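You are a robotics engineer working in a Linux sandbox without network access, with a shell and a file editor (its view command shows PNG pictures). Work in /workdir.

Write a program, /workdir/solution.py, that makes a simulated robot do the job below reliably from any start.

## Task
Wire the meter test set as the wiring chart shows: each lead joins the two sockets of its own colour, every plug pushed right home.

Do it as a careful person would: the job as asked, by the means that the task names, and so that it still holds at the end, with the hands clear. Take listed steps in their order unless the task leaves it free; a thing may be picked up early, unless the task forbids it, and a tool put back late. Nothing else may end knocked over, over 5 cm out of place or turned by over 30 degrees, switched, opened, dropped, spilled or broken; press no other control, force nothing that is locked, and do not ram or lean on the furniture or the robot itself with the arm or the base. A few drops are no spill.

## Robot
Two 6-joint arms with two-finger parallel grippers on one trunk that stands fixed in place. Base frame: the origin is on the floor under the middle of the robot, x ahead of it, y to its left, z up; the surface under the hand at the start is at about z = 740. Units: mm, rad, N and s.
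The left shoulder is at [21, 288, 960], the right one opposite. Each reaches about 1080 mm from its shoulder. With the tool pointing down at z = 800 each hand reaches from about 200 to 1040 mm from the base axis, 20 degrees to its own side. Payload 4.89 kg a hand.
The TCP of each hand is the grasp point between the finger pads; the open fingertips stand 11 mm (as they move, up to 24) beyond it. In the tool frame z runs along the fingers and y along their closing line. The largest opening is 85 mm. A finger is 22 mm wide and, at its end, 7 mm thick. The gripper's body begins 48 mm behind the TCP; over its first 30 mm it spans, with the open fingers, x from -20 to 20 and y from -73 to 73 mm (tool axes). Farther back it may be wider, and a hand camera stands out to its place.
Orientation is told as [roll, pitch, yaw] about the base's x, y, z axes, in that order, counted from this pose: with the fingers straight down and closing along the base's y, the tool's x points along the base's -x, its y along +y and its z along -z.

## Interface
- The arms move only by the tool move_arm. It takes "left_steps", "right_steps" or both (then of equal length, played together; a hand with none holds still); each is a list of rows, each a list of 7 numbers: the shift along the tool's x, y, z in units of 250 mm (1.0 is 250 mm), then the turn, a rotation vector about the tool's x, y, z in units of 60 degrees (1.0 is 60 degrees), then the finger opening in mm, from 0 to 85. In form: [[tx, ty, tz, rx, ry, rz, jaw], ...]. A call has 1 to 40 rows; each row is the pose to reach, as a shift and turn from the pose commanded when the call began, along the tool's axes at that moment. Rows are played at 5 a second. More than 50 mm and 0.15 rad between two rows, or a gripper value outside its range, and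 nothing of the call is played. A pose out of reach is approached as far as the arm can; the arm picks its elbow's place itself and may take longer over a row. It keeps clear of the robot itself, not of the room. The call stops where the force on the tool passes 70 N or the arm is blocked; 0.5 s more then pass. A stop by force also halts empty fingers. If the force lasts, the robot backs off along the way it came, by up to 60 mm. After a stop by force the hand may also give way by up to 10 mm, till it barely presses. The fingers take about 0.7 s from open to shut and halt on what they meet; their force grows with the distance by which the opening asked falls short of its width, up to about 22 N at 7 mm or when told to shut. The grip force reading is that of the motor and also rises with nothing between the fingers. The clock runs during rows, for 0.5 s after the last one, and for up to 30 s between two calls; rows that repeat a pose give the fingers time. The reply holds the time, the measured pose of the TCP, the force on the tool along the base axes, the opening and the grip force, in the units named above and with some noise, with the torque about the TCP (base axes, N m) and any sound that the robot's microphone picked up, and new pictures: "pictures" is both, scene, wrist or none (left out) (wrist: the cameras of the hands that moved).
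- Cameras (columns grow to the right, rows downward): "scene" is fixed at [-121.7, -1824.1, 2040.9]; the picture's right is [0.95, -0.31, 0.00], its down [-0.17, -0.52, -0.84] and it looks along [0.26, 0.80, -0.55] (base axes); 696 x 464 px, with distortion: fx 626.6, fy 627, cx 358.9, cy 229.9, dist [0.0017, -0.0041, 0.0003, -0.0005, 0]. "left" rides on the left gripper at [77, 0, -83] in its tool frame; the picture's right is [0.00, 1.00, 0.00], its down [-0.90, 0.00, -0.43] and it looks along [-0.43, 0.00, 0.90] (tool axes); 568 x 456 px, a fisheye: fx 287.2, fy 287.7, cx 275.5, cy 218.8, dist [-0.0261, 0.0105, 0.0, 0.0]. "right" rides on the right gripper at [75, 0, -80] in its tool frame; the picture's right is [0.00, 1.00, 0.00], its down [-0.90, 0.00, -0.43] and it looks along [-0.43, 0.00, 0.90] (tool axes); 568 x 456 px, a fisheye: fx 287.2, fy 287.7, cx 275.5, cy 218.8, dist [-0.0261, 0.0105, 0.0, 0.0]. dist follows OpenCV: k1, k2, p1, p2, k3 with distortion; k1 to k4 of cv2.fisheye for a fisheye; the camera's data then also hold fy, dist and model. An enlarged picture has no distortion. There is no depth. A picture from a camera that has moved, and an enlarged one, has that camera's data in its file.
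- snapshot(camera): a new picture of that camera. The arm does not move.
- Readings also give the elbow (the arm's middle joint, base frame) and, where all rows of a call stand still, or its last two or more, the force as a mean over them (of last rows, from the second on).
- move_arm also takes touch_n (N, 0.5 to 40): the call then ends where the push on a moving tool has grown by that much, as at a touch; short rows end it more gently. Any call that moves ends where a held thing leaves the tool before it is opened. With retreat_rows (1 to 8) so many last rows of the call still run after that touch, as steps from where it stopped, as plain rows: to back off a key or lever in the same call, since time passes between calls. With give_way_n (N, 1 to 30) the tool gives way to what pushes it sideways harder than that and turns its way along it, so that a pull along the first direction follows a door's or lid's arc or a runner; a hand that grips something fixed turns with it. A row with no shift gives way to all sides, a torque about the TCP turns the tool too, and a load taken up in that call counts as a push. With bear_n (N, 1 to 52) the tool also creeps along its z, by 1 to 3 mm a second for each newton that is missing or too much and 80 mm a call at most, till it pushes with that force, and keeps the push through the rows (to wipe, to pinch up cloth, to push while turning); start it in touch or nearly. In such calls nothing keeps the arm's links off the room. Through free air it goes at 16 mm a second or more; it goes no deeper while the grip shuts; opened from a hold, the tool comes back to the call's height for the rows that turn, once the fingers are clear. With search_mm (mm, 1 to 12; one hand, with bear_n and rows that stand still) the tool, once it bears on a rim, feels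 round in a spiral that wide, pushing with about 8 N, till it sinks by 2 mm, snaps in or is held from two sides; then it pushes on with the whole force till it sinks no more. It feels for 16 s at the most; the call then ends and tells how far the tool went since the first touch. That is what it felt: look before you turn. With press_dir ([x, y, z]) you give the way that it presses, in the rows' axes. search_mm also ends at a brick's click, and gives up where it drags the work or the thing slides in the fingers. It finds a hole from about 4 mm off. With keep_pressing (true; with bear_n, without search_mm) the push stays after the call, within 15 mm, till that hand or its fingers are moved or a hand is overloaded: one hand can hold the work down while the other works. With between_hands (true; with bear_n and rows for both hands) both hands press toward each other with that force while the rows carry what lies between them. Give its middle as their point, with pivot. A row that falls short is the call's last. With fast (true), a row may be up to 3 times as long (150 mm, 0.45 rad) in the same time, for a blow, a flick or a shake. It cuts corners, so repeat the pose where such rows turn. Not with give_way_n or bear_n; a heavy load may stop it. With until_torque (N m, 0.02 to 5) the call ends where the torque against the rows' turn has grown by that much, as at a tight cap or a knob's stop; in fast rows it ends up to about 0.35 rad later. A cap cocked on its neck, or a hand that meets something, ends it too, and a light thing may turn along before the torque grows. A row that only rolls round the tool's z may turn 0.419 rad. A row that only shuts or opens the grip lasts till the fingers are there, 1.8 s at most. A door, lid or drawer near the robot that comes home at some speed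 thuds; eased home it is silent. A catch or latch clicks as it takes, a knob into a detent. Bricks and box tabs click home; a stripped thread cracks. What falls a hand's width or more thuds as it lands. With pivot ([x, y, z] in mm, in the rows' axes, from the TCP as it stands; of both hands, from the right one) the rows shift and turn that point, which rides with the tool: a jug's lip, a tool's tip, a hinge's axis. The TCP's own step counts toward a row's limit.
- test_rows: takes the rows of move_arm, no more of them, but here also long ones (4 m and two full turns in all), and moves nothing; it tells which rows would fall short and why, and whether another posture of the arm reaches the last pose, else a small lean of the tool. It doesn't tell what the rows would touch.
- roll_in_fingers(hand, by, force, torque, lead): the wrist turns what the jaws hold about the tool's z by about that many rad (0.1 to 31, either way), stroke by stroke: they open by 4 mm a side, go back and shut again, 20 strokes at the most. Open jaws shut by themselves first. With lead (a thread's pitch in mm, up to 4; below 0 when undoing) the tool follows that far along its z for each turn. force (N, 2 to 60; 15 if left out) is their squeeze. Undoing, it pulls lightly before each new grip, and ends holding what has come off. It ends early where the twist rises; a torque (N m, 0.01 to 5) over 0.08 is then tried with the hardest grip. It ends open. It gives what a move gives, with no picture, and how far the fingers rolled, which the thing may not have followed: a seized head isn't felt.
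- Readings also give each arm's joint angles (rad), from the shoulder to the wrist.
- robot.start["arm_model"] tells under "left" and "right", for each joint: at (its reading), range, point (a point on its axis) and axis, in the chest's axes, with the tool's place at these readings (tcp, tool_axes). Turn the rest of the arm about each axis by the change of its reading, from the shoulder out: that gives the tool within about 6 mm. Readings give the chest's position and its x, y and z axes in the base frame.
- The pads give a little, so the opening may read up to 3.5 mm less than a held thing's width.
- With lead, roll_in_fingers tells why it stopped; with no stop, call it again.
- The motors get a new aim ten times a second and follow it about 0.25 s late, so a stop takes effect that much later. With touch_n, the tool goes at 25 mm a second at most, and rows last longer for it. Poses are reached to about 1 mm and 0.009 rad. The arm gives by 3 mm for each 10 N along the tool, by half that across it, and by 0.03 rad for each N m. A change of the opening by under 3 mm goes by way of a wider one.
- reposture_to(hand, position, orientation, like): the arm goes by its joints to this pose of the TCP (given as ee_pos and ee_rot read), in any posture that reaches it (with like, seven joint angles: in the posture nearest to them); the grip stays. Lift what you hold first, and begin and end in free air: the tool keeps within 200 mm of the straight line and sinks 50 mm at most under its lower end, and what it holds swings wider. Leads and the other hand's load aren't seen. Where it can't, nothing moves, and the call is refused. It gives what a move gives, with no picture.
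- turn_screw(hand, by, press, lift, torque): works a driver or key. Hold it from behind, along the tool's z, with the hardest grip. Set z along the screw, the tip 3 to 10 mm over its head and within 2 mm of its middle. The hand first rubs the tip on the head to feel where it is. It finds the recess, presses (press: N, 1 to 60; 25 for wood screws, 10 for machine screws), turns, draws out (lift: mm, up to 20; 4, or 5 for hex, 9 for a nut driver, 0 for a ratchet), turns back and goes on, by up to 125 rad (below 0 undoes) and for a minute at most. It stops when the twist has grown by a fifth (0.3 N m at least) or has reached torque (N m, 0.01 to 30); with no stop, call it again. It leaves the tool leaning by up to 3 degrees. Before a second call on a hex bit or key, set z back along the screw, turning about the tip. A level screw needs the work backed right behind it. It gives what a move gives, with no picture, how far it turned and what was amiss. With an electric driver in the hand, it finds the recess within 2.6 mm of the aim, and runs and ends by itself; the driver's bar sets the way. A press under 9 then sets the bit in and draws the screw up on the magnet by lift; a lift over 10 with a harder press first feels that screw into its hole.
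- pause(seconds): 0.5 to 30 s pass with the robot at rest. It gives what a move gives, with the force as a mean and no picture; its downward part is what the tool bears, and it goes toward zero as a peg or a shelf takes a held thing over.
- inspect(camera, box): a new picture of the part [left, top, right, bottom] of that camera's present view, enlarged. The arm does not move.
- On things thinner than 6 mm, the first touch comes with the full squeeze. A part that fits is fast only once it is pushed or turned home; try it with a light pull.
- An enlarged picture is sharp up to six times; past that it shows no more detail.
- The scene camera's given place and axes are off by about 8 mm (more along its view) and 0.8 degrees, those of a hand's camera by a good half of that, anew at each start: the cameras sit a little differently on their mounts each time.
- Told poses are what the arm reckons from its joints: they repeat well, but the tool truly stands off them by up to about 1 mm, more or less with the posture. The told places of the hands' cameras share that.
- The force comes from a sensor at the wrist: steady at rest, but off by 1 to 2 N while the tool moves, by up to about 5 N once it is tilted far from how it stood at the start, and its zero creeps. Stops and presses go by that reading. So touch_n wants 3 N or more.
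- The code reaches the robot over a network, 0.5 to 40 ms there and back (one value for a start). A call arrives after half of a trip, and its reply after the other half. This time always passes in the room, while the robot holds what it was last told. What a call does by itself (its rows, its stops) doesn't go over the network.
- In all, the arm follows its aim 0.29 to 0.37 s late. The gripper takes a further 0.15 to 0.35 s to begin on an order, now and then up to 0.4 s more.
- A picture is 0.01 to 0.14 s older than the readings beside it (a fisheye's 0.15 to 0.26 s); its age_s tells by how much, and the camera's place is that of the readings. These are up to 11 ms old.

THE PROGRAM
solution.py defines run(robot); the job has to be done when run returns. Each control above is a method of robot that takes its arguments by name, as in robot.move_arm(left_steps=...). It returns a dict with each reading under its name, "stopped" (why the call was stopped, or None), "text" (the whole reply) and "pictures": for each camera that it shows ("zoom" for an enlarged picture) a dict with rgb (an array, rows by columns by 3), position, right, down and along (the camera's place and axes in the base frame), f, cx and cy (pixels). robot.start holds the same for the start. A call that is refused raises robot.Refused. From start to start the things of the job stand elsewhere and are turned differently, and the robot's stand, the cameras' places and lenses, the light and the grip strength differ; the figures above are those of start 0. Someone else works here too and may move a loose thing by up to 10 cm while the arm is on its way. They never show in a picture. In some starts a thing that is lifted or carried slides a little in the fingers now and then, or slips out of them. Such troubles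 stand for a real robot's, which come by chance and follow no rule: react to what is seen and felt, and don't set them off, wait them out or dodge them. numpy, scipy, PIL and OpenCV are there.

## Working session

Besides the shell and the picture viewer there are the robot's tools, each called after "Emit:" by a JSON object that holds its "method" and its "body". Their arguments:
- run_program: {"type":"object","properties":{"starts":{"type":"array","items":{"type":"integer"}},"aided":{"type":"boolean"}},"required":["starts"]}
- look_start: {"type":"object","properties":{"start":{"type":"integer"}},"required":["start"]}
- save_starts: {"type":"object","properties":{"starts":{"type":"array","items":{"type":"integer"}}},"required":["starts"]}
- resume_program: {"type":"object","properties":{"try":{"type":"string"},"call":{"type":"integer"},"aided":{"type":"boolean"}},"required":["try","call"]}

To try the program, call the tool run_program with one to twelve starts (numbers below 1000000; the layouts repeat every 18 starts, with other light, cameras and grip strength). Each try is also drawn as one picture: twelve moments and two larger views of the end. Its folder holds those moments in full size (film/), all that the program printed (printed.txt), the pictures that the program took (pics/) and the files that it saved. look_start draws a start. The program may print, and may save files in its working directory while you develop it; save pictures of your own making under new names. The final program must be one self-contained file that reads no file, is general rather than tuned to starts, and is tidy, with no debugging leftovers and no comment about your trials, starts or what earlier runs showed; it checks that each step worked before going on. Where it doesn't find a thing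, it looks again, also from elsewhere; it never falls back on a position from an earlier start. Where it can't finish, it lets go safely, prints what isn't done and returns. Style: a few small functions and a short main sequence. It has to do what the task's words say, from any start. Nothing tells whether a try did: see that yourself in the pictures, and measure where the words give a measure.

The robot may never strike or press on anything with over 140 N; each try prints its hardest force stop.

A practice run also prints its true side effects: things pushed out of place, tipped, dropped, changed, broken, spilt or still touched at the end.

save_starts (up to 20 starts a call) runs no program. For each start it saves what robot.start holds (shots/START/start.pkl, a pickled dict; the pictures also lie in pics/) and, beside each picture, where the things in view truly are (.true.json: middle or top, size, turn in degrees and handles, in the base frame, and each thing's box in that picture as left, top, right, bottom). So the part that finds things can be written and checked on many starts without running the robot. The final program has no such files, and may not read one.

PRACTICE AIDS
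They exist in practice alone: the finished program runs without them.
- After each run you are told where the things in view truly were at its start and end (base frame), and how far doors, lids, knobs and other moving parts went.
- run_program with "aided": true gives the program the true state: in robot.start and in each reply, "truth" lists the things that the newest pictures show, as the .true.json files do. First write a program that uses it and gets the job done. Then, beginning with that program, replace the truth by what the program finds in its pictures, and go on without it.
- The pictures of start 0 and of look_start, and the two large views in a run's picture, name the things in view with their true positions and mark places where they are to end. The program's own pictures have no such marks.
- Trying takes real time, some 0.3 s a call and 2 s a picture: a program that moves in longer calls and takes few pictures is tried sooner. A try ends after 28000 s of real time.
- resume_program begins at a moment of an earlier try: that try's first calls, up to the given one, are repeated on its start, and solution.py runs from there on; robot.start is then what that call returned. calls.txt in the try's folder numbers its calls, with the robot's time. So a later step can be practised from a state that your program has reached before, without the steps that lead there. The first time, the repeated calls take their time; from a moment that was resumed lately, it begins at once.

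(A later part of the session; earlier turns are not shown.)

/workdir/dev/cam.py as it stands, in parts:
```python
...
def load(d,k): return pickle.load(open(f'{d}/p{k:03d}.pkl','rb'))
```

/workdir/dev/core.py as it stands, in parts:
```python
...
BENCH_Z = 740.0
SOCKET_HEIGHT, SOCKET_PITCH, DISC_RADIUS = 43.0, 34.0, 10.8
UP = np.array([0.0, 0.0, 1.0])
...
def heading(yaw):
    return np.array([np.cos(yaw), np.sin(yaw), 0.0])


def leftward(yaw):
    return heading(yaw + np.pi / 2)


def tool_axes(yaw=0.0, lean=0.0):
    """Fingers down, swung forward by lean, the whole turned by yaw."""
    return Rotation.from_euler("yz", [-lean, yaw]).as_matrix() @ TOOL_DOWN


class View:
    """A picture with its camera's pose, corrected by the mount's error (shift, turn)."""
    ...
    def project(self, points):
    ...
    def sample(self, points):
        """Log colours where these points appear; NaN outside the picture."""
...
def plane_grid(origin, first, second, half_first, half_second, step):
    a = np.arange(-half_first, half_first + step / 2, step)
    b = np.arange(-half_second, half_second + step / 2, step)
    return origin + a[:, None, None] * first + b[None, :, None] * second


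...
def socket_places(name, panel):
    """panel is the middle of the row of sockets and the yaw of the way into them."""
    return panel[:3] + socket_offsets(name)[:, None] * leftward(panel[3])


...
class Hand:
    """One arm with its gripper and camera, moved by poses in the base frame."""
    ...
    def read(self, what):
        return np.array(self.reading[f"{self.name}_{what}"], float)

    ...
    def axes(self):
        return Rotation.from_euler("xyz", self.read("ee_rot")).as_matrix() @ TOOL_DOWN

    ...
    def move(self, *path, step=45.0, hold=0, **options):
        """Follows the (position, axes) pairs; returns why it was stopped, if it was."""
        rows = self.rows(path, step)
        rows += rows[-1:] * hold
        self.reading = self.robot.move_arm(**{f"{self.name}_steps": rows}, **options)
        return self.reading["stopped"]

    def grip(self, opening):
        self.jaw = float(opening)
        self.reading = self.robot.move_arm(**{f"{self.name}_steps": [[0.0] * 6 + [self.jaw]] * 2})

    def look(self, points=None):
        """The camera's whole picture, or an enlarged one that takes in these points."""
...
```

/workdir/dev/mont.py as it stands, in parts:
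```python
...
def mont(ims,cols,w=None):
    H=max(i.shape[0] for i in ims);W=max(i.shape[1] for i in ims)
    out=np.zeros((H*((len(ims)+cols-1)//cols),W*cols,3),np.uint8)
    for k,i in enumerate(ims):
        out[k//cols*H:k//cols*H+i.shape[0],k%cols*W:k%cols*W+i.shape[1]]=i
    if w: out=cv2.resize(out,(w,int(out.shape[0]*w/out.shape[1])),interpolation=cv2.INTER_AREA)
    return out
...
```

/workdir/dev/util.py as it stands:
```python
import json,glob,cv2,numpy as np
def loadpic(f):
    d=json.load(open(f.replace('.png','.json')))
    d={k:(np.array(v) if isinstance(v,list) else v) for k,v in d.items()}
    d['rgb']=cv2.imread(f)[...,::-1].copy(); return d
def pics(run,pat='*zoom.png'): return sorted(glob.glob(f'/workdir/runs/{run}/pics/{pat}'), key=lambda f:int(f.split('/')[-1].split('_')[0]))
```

View /workdir/v/m.png

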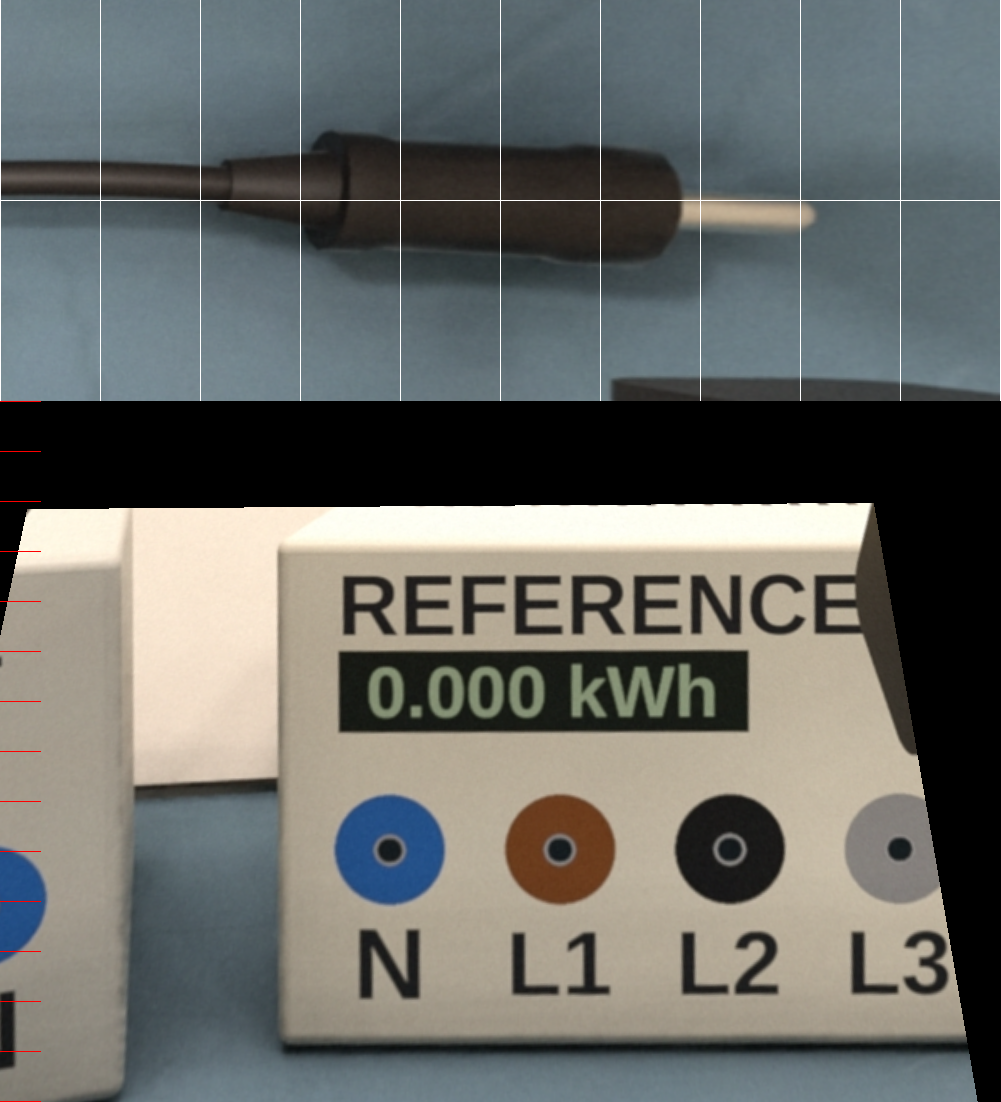

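```bash
cd /workdir && sed -i 's/43.0, 34.0, 10.8/43.0, 34.0, 11.0/' dev/core.py && cat > dev/dbg.py <<'EOF'
import pickle, time
np.set_printoptions(precision=2,suppress=True,linewidth=200)
def st(h, tag=''):
    print(tag, h.name[0], h.reading['time_s'], h.position, h.read('ee_rot')*1000, 'F', h.read('force'), 'jaw', h.read('opening'), h.read('grasp_force'), h.reading['stopped'], [l for l in h.reading['text'].split('\n') if not l.startswith(('left_','right_','time_s','chest'))])
EOF
cat > dev/e4.py <<'EOF'
def run(robot):
    L, R = Hand(robot,'left'), Hand(robot,'right')
    L.mount = np.r_[-5.415,1.434,6.765,np.radians([0.42,0.078,0.387])]
    meter = np.array([607.532, -56.795, 783.196,  -0.09])
    R.move((np.array([420,-520,1050.]), tool_axes()))
    yaw = np.radians(114); A = tool_axes(yaw, 0.15)
    L.move((np.array([480,20,800.]), A)); L.grip(13)
    L.move((np.array([480,20,772.]), A)); st(L)
    L.move((np.array([480,20,755.]), A), step=1, touch_n=4); st(L,'touch')
    L.move((np.array([480,20,800.]), A)); L.grip(24)
    c = np.array([470,-93,746.]) + heading(yaw)*(11-18)
    g = c - A @ [0,0,20.5]
    L.move((g+UP*40, A), hold=1); st(L)
    box = lambda: L.position + np.array([[-45,-15,20],[25,15,20],[25,-15,10]]) @ L.axes.T
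    L.move((g, A), step=10, hold=1); st(L)
    L.look(box())
    L.grip(0); st(L, 'grip')
    L.look(box())
    L.move((g+UP*60, A), step=20); st(L)
    L.look()
    s = socket_places('meter', meter)[1]; B = tool_axes(meter[3], 0.15)
    p = s - heading(meter[3])*(36+10) - B @ [0,0,20.5]
    L.move((p - heading(meter[3])*60+UP*20, B), step=25); st(L)
    L.move((p, B), step=20, hold=1); st(L); print(p)
    L.look(); L.look(box())
    for d in (0.3,0.3,0.3,-0.3,-0.3):
        L.move((L.position+[0,d,d], B), hold=1); st(L)
EOF
cat dev/core.py dev/dbg.py dev/e4.py > solution.py
```

```text
(no output)
```

Emit:
{"method": "run_program", "body": {"starts": [0]}}

```text
start 0: the program ran to its end; ended at 30 s after 23 calls; force stops 0; side effects: ts brown b is still touched; picture: runs/006_start0/film.png
truly, at the start (base frame, mm): brown test lead middle [497.0, -214.0, 743.0]; brown test plug middle [434.0, -109.0, 746.0], turned 24.0 degrees; brown test plug middle [470.0, -93.0, 746.0], turned 24.0 degrees; black test lead middle [380.0, -145.0, 744.0]; black test plug middle [370.0, -24.0, 746.0], turned -3.0 degrees; black test plug middle [411.0, -26.0, 746.0], turned -3.0 degrees; grey test lead middle [345.0, -418.0, 744.0]; grey test plug middle [467.0, -409.0, 746.0], turned -95.0 degrees; grey test plug middle [464.0, -449.0, 746.0], turned -95.0 degrees; blue test lead middle [425.0, 123.0, 744.0]; blue test plug middle [457.0, 240.0, 746.0], turned -24.0 degrees; blue test plug middle [493.0, 224.0, 746.0], turned -24.0 degrees; red test lead middle [402.0, 138.0, 745.0]; red test plug middle [376.0, 257.0, 746.0], turned 4.0 degrees; red test plug middle [416.0, 260.0, 746.0], turned 4.0 degrees; yellow test lead middle [317.0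, -145.0, 743.0]
truly, at the end (base frame, mm): brown test lead middle [535.0, -97.0, 754.0]; brown test plug middle [427.0, -110.0, 746.0], turned 36.0 degrees; brown test plug middle [575.0, 15.0, 783.0], turned -95.0 degrees; black test lead middle [379.0, -145.0, 744.0]; black test plug middle [370.0, -24.0, 746.0], turned -3.0 degrees; black test plug middle [410.0, -26.0, 746.0], turned -4.0 degrees; grey test lead middle [345.0, -418.0, 744.0]; grey test plug middle [467.0, -409.0, 746.0], turned -95.0 degrees; grey test plug middle [464.0, -449.0, 746.0], turned -95.0 degrees; blue test lead middle [425.0, 123.0, 744.0]; blue test plug middle [457.0, 240.0, 746.0], turned -24.0 degrees; blue test plug middle [493.0, 224.0, 746.0], turned -24.0 degrees; red test lead middle [402.0, 138.0, 745.0]; red test plug middle [376.0, 257.0, 746.0], turned 4.0 degrees; red test plug middle [416.0, 260.0, 746.0], turned 4.0 degrees; yellow test lead middle [317.0, -145.0, 743.0]
 l 8.2 [480.3  20.1 772.1] [   0. -143. 1984.] F [0.2 0.  0. ] jaw 13.2 0.1 None ["left joints allow a turn about the tool's z of: [5.585, -0.349]"]
touch l 10.4 [480.2  20.4 765.6] [   0. -147. 1986.] F [-1.   0.1  0.8] jaw 13.2 0.1 stopped in row 8 (left hand): the force on the tool changed by as much as was asked; the commanded pose now lies on the row's line, as far along as the tool got ["left joints allow a turn about the tool's z of: [5.585, -0.349]", "stopped in row 8 (left hand): the force on the tool changed by as much as was asked; the commanded pose now lies on the row's line, as far along as the tool got"]
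 l 14.3 [ 473.2 -102.5  805.3] [   0. -160. 1986.] F [-0.7 -0.4  0.7] jaw 24.1 0.1 None ["left joints allow a turn about the tool's z of: [5.76, -0.349]"]
 l 16.0 [ 474.1 -102.1  766.3] [   0. -147. 1986.] F [-0.4 -0.2  0.2] jaw 24.1 0.0 None ["left joints allow a turn about the tool's z of: [5.76, -0.349]"]
grip l 17.6 [ 474.1 -102.1  766.4] [   0. -147. 1993.] F [ 0.  -0.4  0.3] jaw 11.5 21.6 None ["left joints allow a turn about the tool's z of: [5.76, -0.349]"]
 l 18.9 [ 474.  -102.   826.1] [   0. -147. 1993.] F [-0.7  0.1 -0.8] jaw 11.5 21.6 None ["left joints allow a turn about the tool's z of: [5.76, -0.349]"]
 l 22.6 [506.   20.3 823.5] [  -2. -147.  -93.] F [ 0.   0.5 -0.8] jaw 11.5 21.6 None ["left joints allow a turn about the tool's z of: [3.491, -2.618]"]
 l 24.3 [565.   15.6 803.8] [  -2. -154.  -91.] F [ 0.2  0.7 -0.5] jaw 11.5 21.8 None ["left joints allow a turn about the tool's z of: [3.316, -2.618]"]
[564.78  15.34 803.47]
 l 25.4 [565.1  15.4 804.2] [   5. -148.  -92.] F [-0.3  1.1 -0.5] jaw 11.5 22.0 None ["left joints allow a turn about the tool's z of: [3.316, -2.618]"]
 l 26.5 [565.1  15.5 804.3] [   5. -150.  -92.] F [-0.7  0.9 -1.2] jaw 11.5 21.7 None ["left joints allow a turn about the tool's z of: [3.316, -2.618]"]
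 l 27.6 [565.5  16.6 804.2] [  -4. -147.  -91.] F [-0.6  0.4 -1. ] jaw 11.5 21.8 None ["left joints allow a turn about the tool's z of: [3.316, -2.618]"]
 l 28.7 [565.   15.8 804.4] [  -6. -155.  -82.] F [0.1 0.4 0.1] jaw 11.5 21.7 None ["left joints allow a turn about the tool's z of: [3.316, -2.618]"]
 l 29.8 [565.   15.7 804.4] [   5. -150.  -93.] F [0.6 0.2 0.2] jaw 11.5 21.7 None ["left joints allow a turn about the tool's z of: [3.316, -2.618]"]
```

```bash
cd /workdir && cat > dev/show.py <<'EOF'
import sys; sys.path.insert(0,'/workdir/dev')
from util import *; from mont import mont
run=sys.argv[1]; cols=int(sys.argv[2]); w=int(sys.argv[3])
fs=[f for f in pics(run,'*.png') if not f.split('/')[-1].startswith('000')]
if len(sys.argv)>4: fs=[f for k in sys.argv[4:] for f in fs if int(f.split('/')[-1].split('_')[0])==int(k)]
ims=[]
for f in fs:
    i=cv2.imread(f); cv2.putText(i,f.split('/')[-1][:-4],(5,22),0,0.7,(255,255,255),2); ims.append(i)
cv2.imwrite('/workdir/v/m.png',mont(ims,cols,w))
EOF
python3 dev/show.py 006_start0 3 1500; head -c 1500 runs/006_start0/printed.txt
```

```text
 l 8.2 [480.3  20.1 772.1] [   0. -143. 1984.] F [0.2 0.  0. ] jaw 13.2 0.1 None ["left joints allow a turn about the tool's z of: [5.585, -0.349]"]
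touch l 10.4 [480.2  20.4 765.6] [   0. -147. 1986.] F [-1.   0.1  0.8] jaw 13.2 0.1 stopped in row 8 (left hand): the force on the tool changed by as much as was asked; the commanded pose now lies on the row's line, as far along as the tool got ["left joints allow a turn about the tool's z of: [5.585, -0.349]", "stopped in row 8 (left hand): the force on the tool changed by as much as was asked; the commanded pose now lies on the row's line, as far along as the tool got"]
 l 14.3 [ 473.2 -102.5  805.3] [   0. -160. 1986.] F [-0.7 -0.4  0.7] jaw 24.1 0.1 None ["left joints allow a turn about the tool's z of: [5.76, -0.349]"]
 l 16.0 [ 474.1 -102.1  766.3] [   0. -147. 1986.] F [-0.4 -0.2  0.2] jaw 24.1 0.0 None ["left joints allow a turn about the tool's z of: [5.76, -0.349]"]
grip l 17.6 [ 474.1 -102.1  766.4] [   0. -147. 1993.] F [ 0.  -0.4  0.3] jaw 11.5 21.6 None ["left joints allow a turn about the tool's z of: [5.76, -0.349]"]
 l 18.9 [ 474.  -102.   826.1] [   0. -147. 1993.] F [-0.7  0.1 -0.8] jaw 11.5 21.6 None ["left joints allow a turn about the tool's z of: [5.76, -0.349]"]
 l 22.6 [506.   20.3 823.5] [  -2. -147.  -93.] F [ 0.   0.5 -0.8] jaw 11.5 21.6 None ["left joints allow a turn about the tool's z of: [3.491, -2.618]"]
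 l 24.3 [565.   15.6 803.8] [  -2. -154.  -91.] F [ 0.2  0.7 -0.5] jaw 11.5 21.8 None ["left 
```

View /workdir/v/m.png

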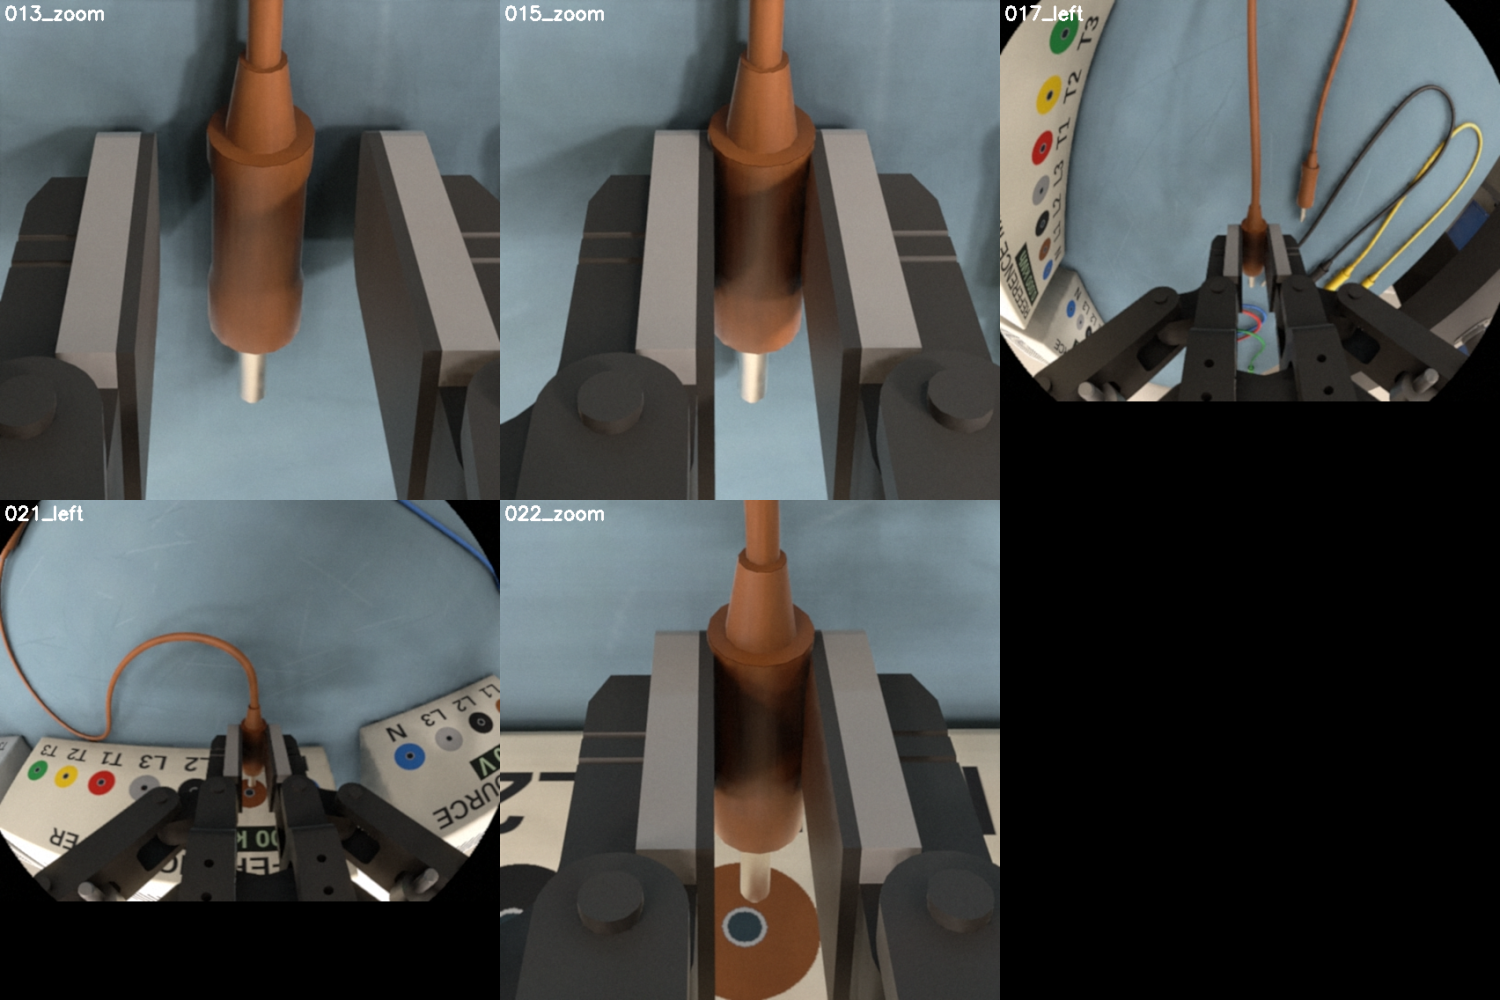

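```bash
cd /workdir && tail -8 runs/006_start0/calls.txt && cat > dev/dbg.py <<'EOF'
import pickle, time
np.set_printoptions(precision=2,suppress=True,linewidth=200)
def st(h, tag=''):
    ex=[l[:200] for l in h.reading['text'].split('\n') if not l.startswith(('left','right','time_s','chest'))]
    print(tag, h.name[0], h.reading['time_s'], h.position, h.read('ee_rot')*1000, 'F', h.read('force'), 'jaw', h.read('opening'), h.read('grasp_force'), *ex)
def patch_start(robot):
    pics = robot.start.setdefault('pictures', {})
    for n in ('left','right'):
        if n not in pics: pics[n] = robot.snapshot(camera=n)['pictures'][n]
EOF
cat > dev/e5.py <<'EOF'
def run(robot):
    patch_start(robot)
    L = Hand(robot,'left'); L.jaw = 0.0
    L.mount = np.r_[-5.415,1.434,6.765,np.radians([0.42,0.078,0.387])]
    meter = np.array([607.532, -56.795, 783.196,  -0.09])
    box = lambda: L.position + np.array([[-45,-15,20],[25,15,20],[25,-15,10]]) @ L.axes.T
    s = socket_places('meter', meter)[1]; B = tool_axes(meter[3], 0.15); n = heading(meter[3])
    p = s - n*36 - B @ [0,0,20.5]
    for d in (-3,-1,1,3,5,7,9,11,13,15,17,19,21,23):
        L.move((p+n*d, B), hold=2); print(d, (L.position-p)@[n,leftward(meter[3]),UP] if 0 else np.array([n,leftward(meter[3]),UP])@(L.position-p), end=' '); st(L)
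        if d in (-1,5,23): L.look(box())
    L.grip(22); st(L); L.look(box())
    L.move((L.position+UP*40-n*10, B)); L.look()
EOF
cat dev/core.py dev/dbg.py dev/e5.py > solution.py
```

```text
16 24.3 s move_arm
17 24.3 s snapshot
18 24.3 s inspect
19 25.4 s move_arm
20 26.5 s move_arm
21 27.6 s move_arm
22 28.7 s move_arm
23 29.8 s move_arm
```

Emit:
{"method": "resume_program", "body": {"try": "006_start0", "call": 16}}

```text
start 0: the program ran to its end; ended at 46 s after 23 calls; force stops 0; side effects: none; picture: runs/007_start0/film.png
truly, at the start (base frame, mm): brown test lead middle [497.0, -214.0, 743.0]; brown test plug middle [434.0, -109.0, 746.0], turned 24.0 degrees; brown test plug middle [470.0, -93.0, 746.0], turned 24.0 degrees; black test lead middle [380.0, -145.0, 744.0]; black test plug middle [370.0, -24.0, 746.0], turned -3.0 degrees; black test plug middle [411.0, -26.0, 746.0], turned -3.0 degrees; grey test lead middle [345.0, -418.0, 744.0]; grey test plug middle [467.0, -409.0, 746.0], turned -95.0 degrees; grey test plug middle [464.0, -449.0, 746.0], turned -95.0 degrees; blue test lead middle [425.0, 123.0, 744.0]; blue test plug middle [457.0, 240.0, 746.0], turned -24.0 degrees; blue test plug middle [493.0, 224.0, 746.0], turned -24.0 degrees; red test lead middle [402.0, 138.0, 745.0]; red test plug middle [376.0, 257.0, 746.0], turned 4.0 degrees; red test plug middle [416.0, 260.0, 746.0], turned 4.0 degrees; yellow test lead middle [317.0, -145.0, 743.0]
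truly, at the end (base frame, mm): brown test lead middle [545.0, -101.0, 754.0]; brown test plug middle [427.0, -110.0, 746.0], turned 36.0 degrees; brown test plug middle [607.0, 14.0, 782.0], turned -97.0 degrees; black test lead middle [379.0, -145.0, 744.0]; black test plug middle [370.0, -24.0, 746.0], turned -3.0 degrees; black test plug middle [410.0, -26.0, 746.0], turned -4.0 degrees; grey test lead middle [345.0, -418.0, 744.0]; grey test plug middle [467.0, -409.0, 746.0], turned -95.0 degrees; grey test plug middle [464.0, -449.0, 746.0], turned -95.0 degrees; blue test lead middle [425.0, 123.0, 744.0]; blue test plug middle [457.0, 240.0, 746.0], turned -24.0 degrees; blue test plug middle [493.0, 224.0, 746.0], turned -24.0 degrees; red test lead middle [402.0, 138.0, 745.0]; red test plug middle [376.0, 257.0, 746.0], turned 4.0 degrees; red test plug middle [416.0, 260.0, 746.0], turned 4.0 degrees; yellow test lead middle [317.0, -145.0, 743.0]
-3 [-3.43 -0.25 -0.17]  l 25.6 [571.3  14.5 803.3] [   5. -147.  -92.] F [-0.7  0.3 -0.5] jaw 11.5 22.0
-1 [-0.33 -0.07  0.73]  l 27.0 [574.4  14.4 804.2] [   0. -150.  -91.] F [-1.2 -0.5 -0.5] jaw 11.5 21.7
1 [ 0.66  0.02 -0.27]  l 28.3 [575.4  14.4 803.2] [   0. -150.  -91.] F [-0.5  0.2 -0.7] jaw 11.5 21.7
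3 [ 2.48 -0.12 -0.47]  l 29.6 [577.2  14.1 803. ] [  -2. -148.  -93.] F [-1.5 -2.  -0.4] jaw 11.5 21.7
5 [ 4.55 -0.74 -0.67]  l 30.9 [579.2  13.3 802.8] [   2. -152.  -91.] F [-2.9 -2.8 -2. ] jaw 11.5 21.5
7 [ 6.35 -0.67 -0.47]  l 32.2 [581.   13.2 803. ] [  -4. -146.  -87.] F [-3.9 -5.4 -2.1] jaw 11.5 22.3
9 [ 9.23 -0.31 -0.57]  l 33.5 [583.9  13.3 802.9] [   0. -147.  -96.] F [-4.3 -5.1 -4.8] jaw 11.5 21.6
11 [10.45 -0.5  -0.57]  l 34.8 [585.1  13.  802.9] [   0. -145.  -89.] F [-7.2 -6.5 -4. ] jaw 11.5 21.6
13 [11.64 -0.3  -0.47]  l 36.1 [586.3  13.1 803. ] [  -2. -148.  -92.] F [-9.4 -7.6 -4.9] jaw 11.5 22.1
15 [14.73 -0.12 -0.17]  l 37.4 [589.4  13.  803.3] [  -4. -147.  -92.] F [-10.5  -8.3  -5.8] jaw 12.0 22.1
17 [16.37 -0.47 -0.27]  l 38.7 [591.   12.5 803.2] [   2. -151.  -87.] F [-10.9  -7.8  -5.1] jaw 12.0 21.7 heard: snap
19 [18.44  1.12  0.33]  l 40.0 [593.2  13.9 803.8] [   2. -151.  -87.] F [-13.7  -5.8  -4.4] jaw 12.0 21.8
21 [19.24  1.09  0.53]  l 41.3 [594.   13.8 804. ] [   5. -148.  -87.] F [-17.6  -1.5  -2. ] jaw 12.0 21.9
23 [23.15  2.25  0.03]  l 42.6 [598.   14.6 803.5] [   5. -143.  -89.] F [-19.1   4.5  -2.3] jaw 11.5 21.5
 l 44.9 [598.   14.7 803.4] [   4. -145.  -92.] F [-1.1  0.4 -0.2] jaw 21.6 0.1
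```

```bash
cd /workdir && python3 dev/show.py 007_start0 3 1500; ls runs/007_start0/pics
```

```text
022_left.json
022_left.png
023_right.json
023_right.png
026_zoom.json
026_zoom.png
031_zoom.json
031_zoom.png
043_zoom.json
043_zoom.png
046_zoom.json
046_zoom.png
048_left.json
048_left.png
```

View /workdir/v/m.png

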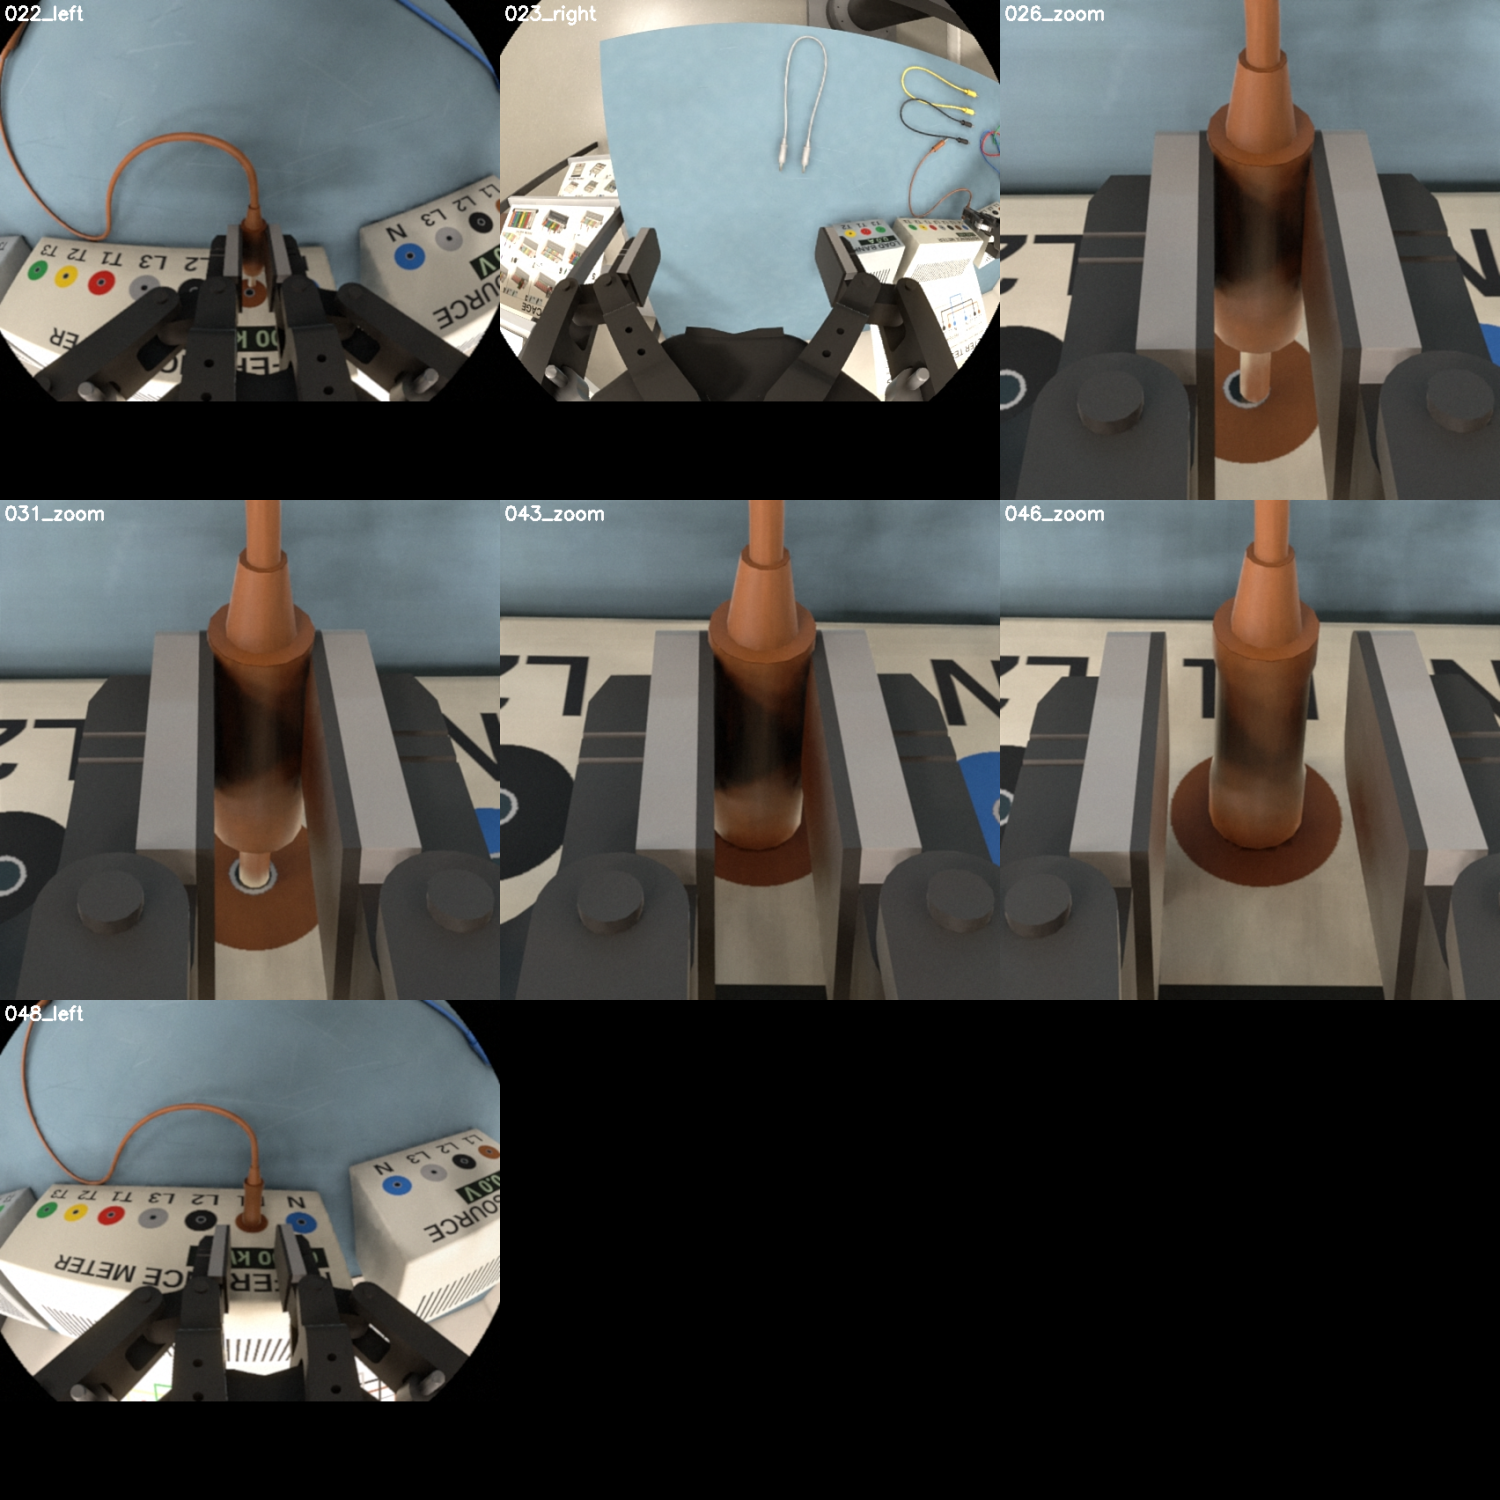

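```bash
cd /workdir
cat > dev/t3.py <<'EOF'
import sys,time,pickle,json,glob; sys.path.insert(0,'dev')
from core import *; from cam import load
np.set_printoptions(precision=2,suppress=True,linewidth=200)
# colour statistics of barrels relative to the bench, by crude segmentation near the true places
M=np.array([[1,-1,0],[0,-1,1],[1/3,1/3,1/3]],np.float32).T
proto=dict(brown=(.67,-.54,-.3),red=(1.3,-.18,-.4),yellow=(.33,-1.2,0),green=(-.74,-.7,-.4),blue=(-.42,.42,-.2),grey=(.23,-.11,.1),black=(.25,-.11,-1))
res={c:[] for c in proto}; tabs=[]
for s in range(18):
  for h in ('left','right'):
    p=pickle.load(open(f'shots/{s}/start.pkl','rb'))['pictures'][h]; v=View(p)
    T=[t for t in json.load(open(f'shots/{s}/pics/000_{h}.true.json'))['things'] if 'plug' in t['name']]
    for t in T:
        c=t['name'].split()[0]; uv=v.project([t['centre']])[0]
        if not(60<uv[0]<500 and 25<uv[1]<240): continue
        f=v.sample(plane_grid(np.array(t['centre']),np.array([1,0,0.]),np.array([0,1,0.]),40,40,1))@M
        if np.isnan(f).any(): continue
        tab=np.median(f.reshape(-1,3),0); tabs.append(tab); d=cv2.blur(f-tab,(7,7))[22:-22,22:-22].reshape(-1,3)
        pr=np.array(proto[c]); w=np.array([1,1,.3 if c=='black' else .03])
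        res[c].append(d[np.argmax((d*w)@pr-0.25*np.sum(w*d*d,1))])
print('table',np.mean(tabs,0),np.std(tabs,0),np.min(tabs,0),np.max(tabs,0))
for c in res:
    if res[c]: print(c,len(res[c]),np.mean(res[c],0),np.std(res[c],0),np.min(res[c],0),np.max(res[c],0))
EOF
python3 dev/t3.py
```

```text
table [-0.18  0.08  5.09] [0.03 0.03 0.12] [-0.25  0.01  4.73] [-0.09  0.15  5.36]
brown 68 [ 0.5  -0.35 -0.22] [0.02 0.03 0.06] [ 0.46 -0.42 -0.46] [ 0.54 -0.3  -0.1 ]
red 29 [ 1.07 -0.18 -0.23] [0.06 0.02 0.06] [ 0.97 -0.21 -0.41] [ 1.21 -0.14 -0.12]
blue 38 [-0.2   0.29 -0.09] [0.02 0.03 0.08] [-0.25  0.13 -0.28] [-0.16  0.32  0.04]
grey 29 [ 0.17 -0.09  0.2 ] [0.   0.   0.03] [ 0.17 -0.1   0.15] [ 0.18 -0.08  0.25]
black 56 [ 0.15 -0.08 -0.67] [0.02 0.03 0.08] [ 0.09 -0.28 -0.81] [ 0.21 -0.05 -0.5 ]
```

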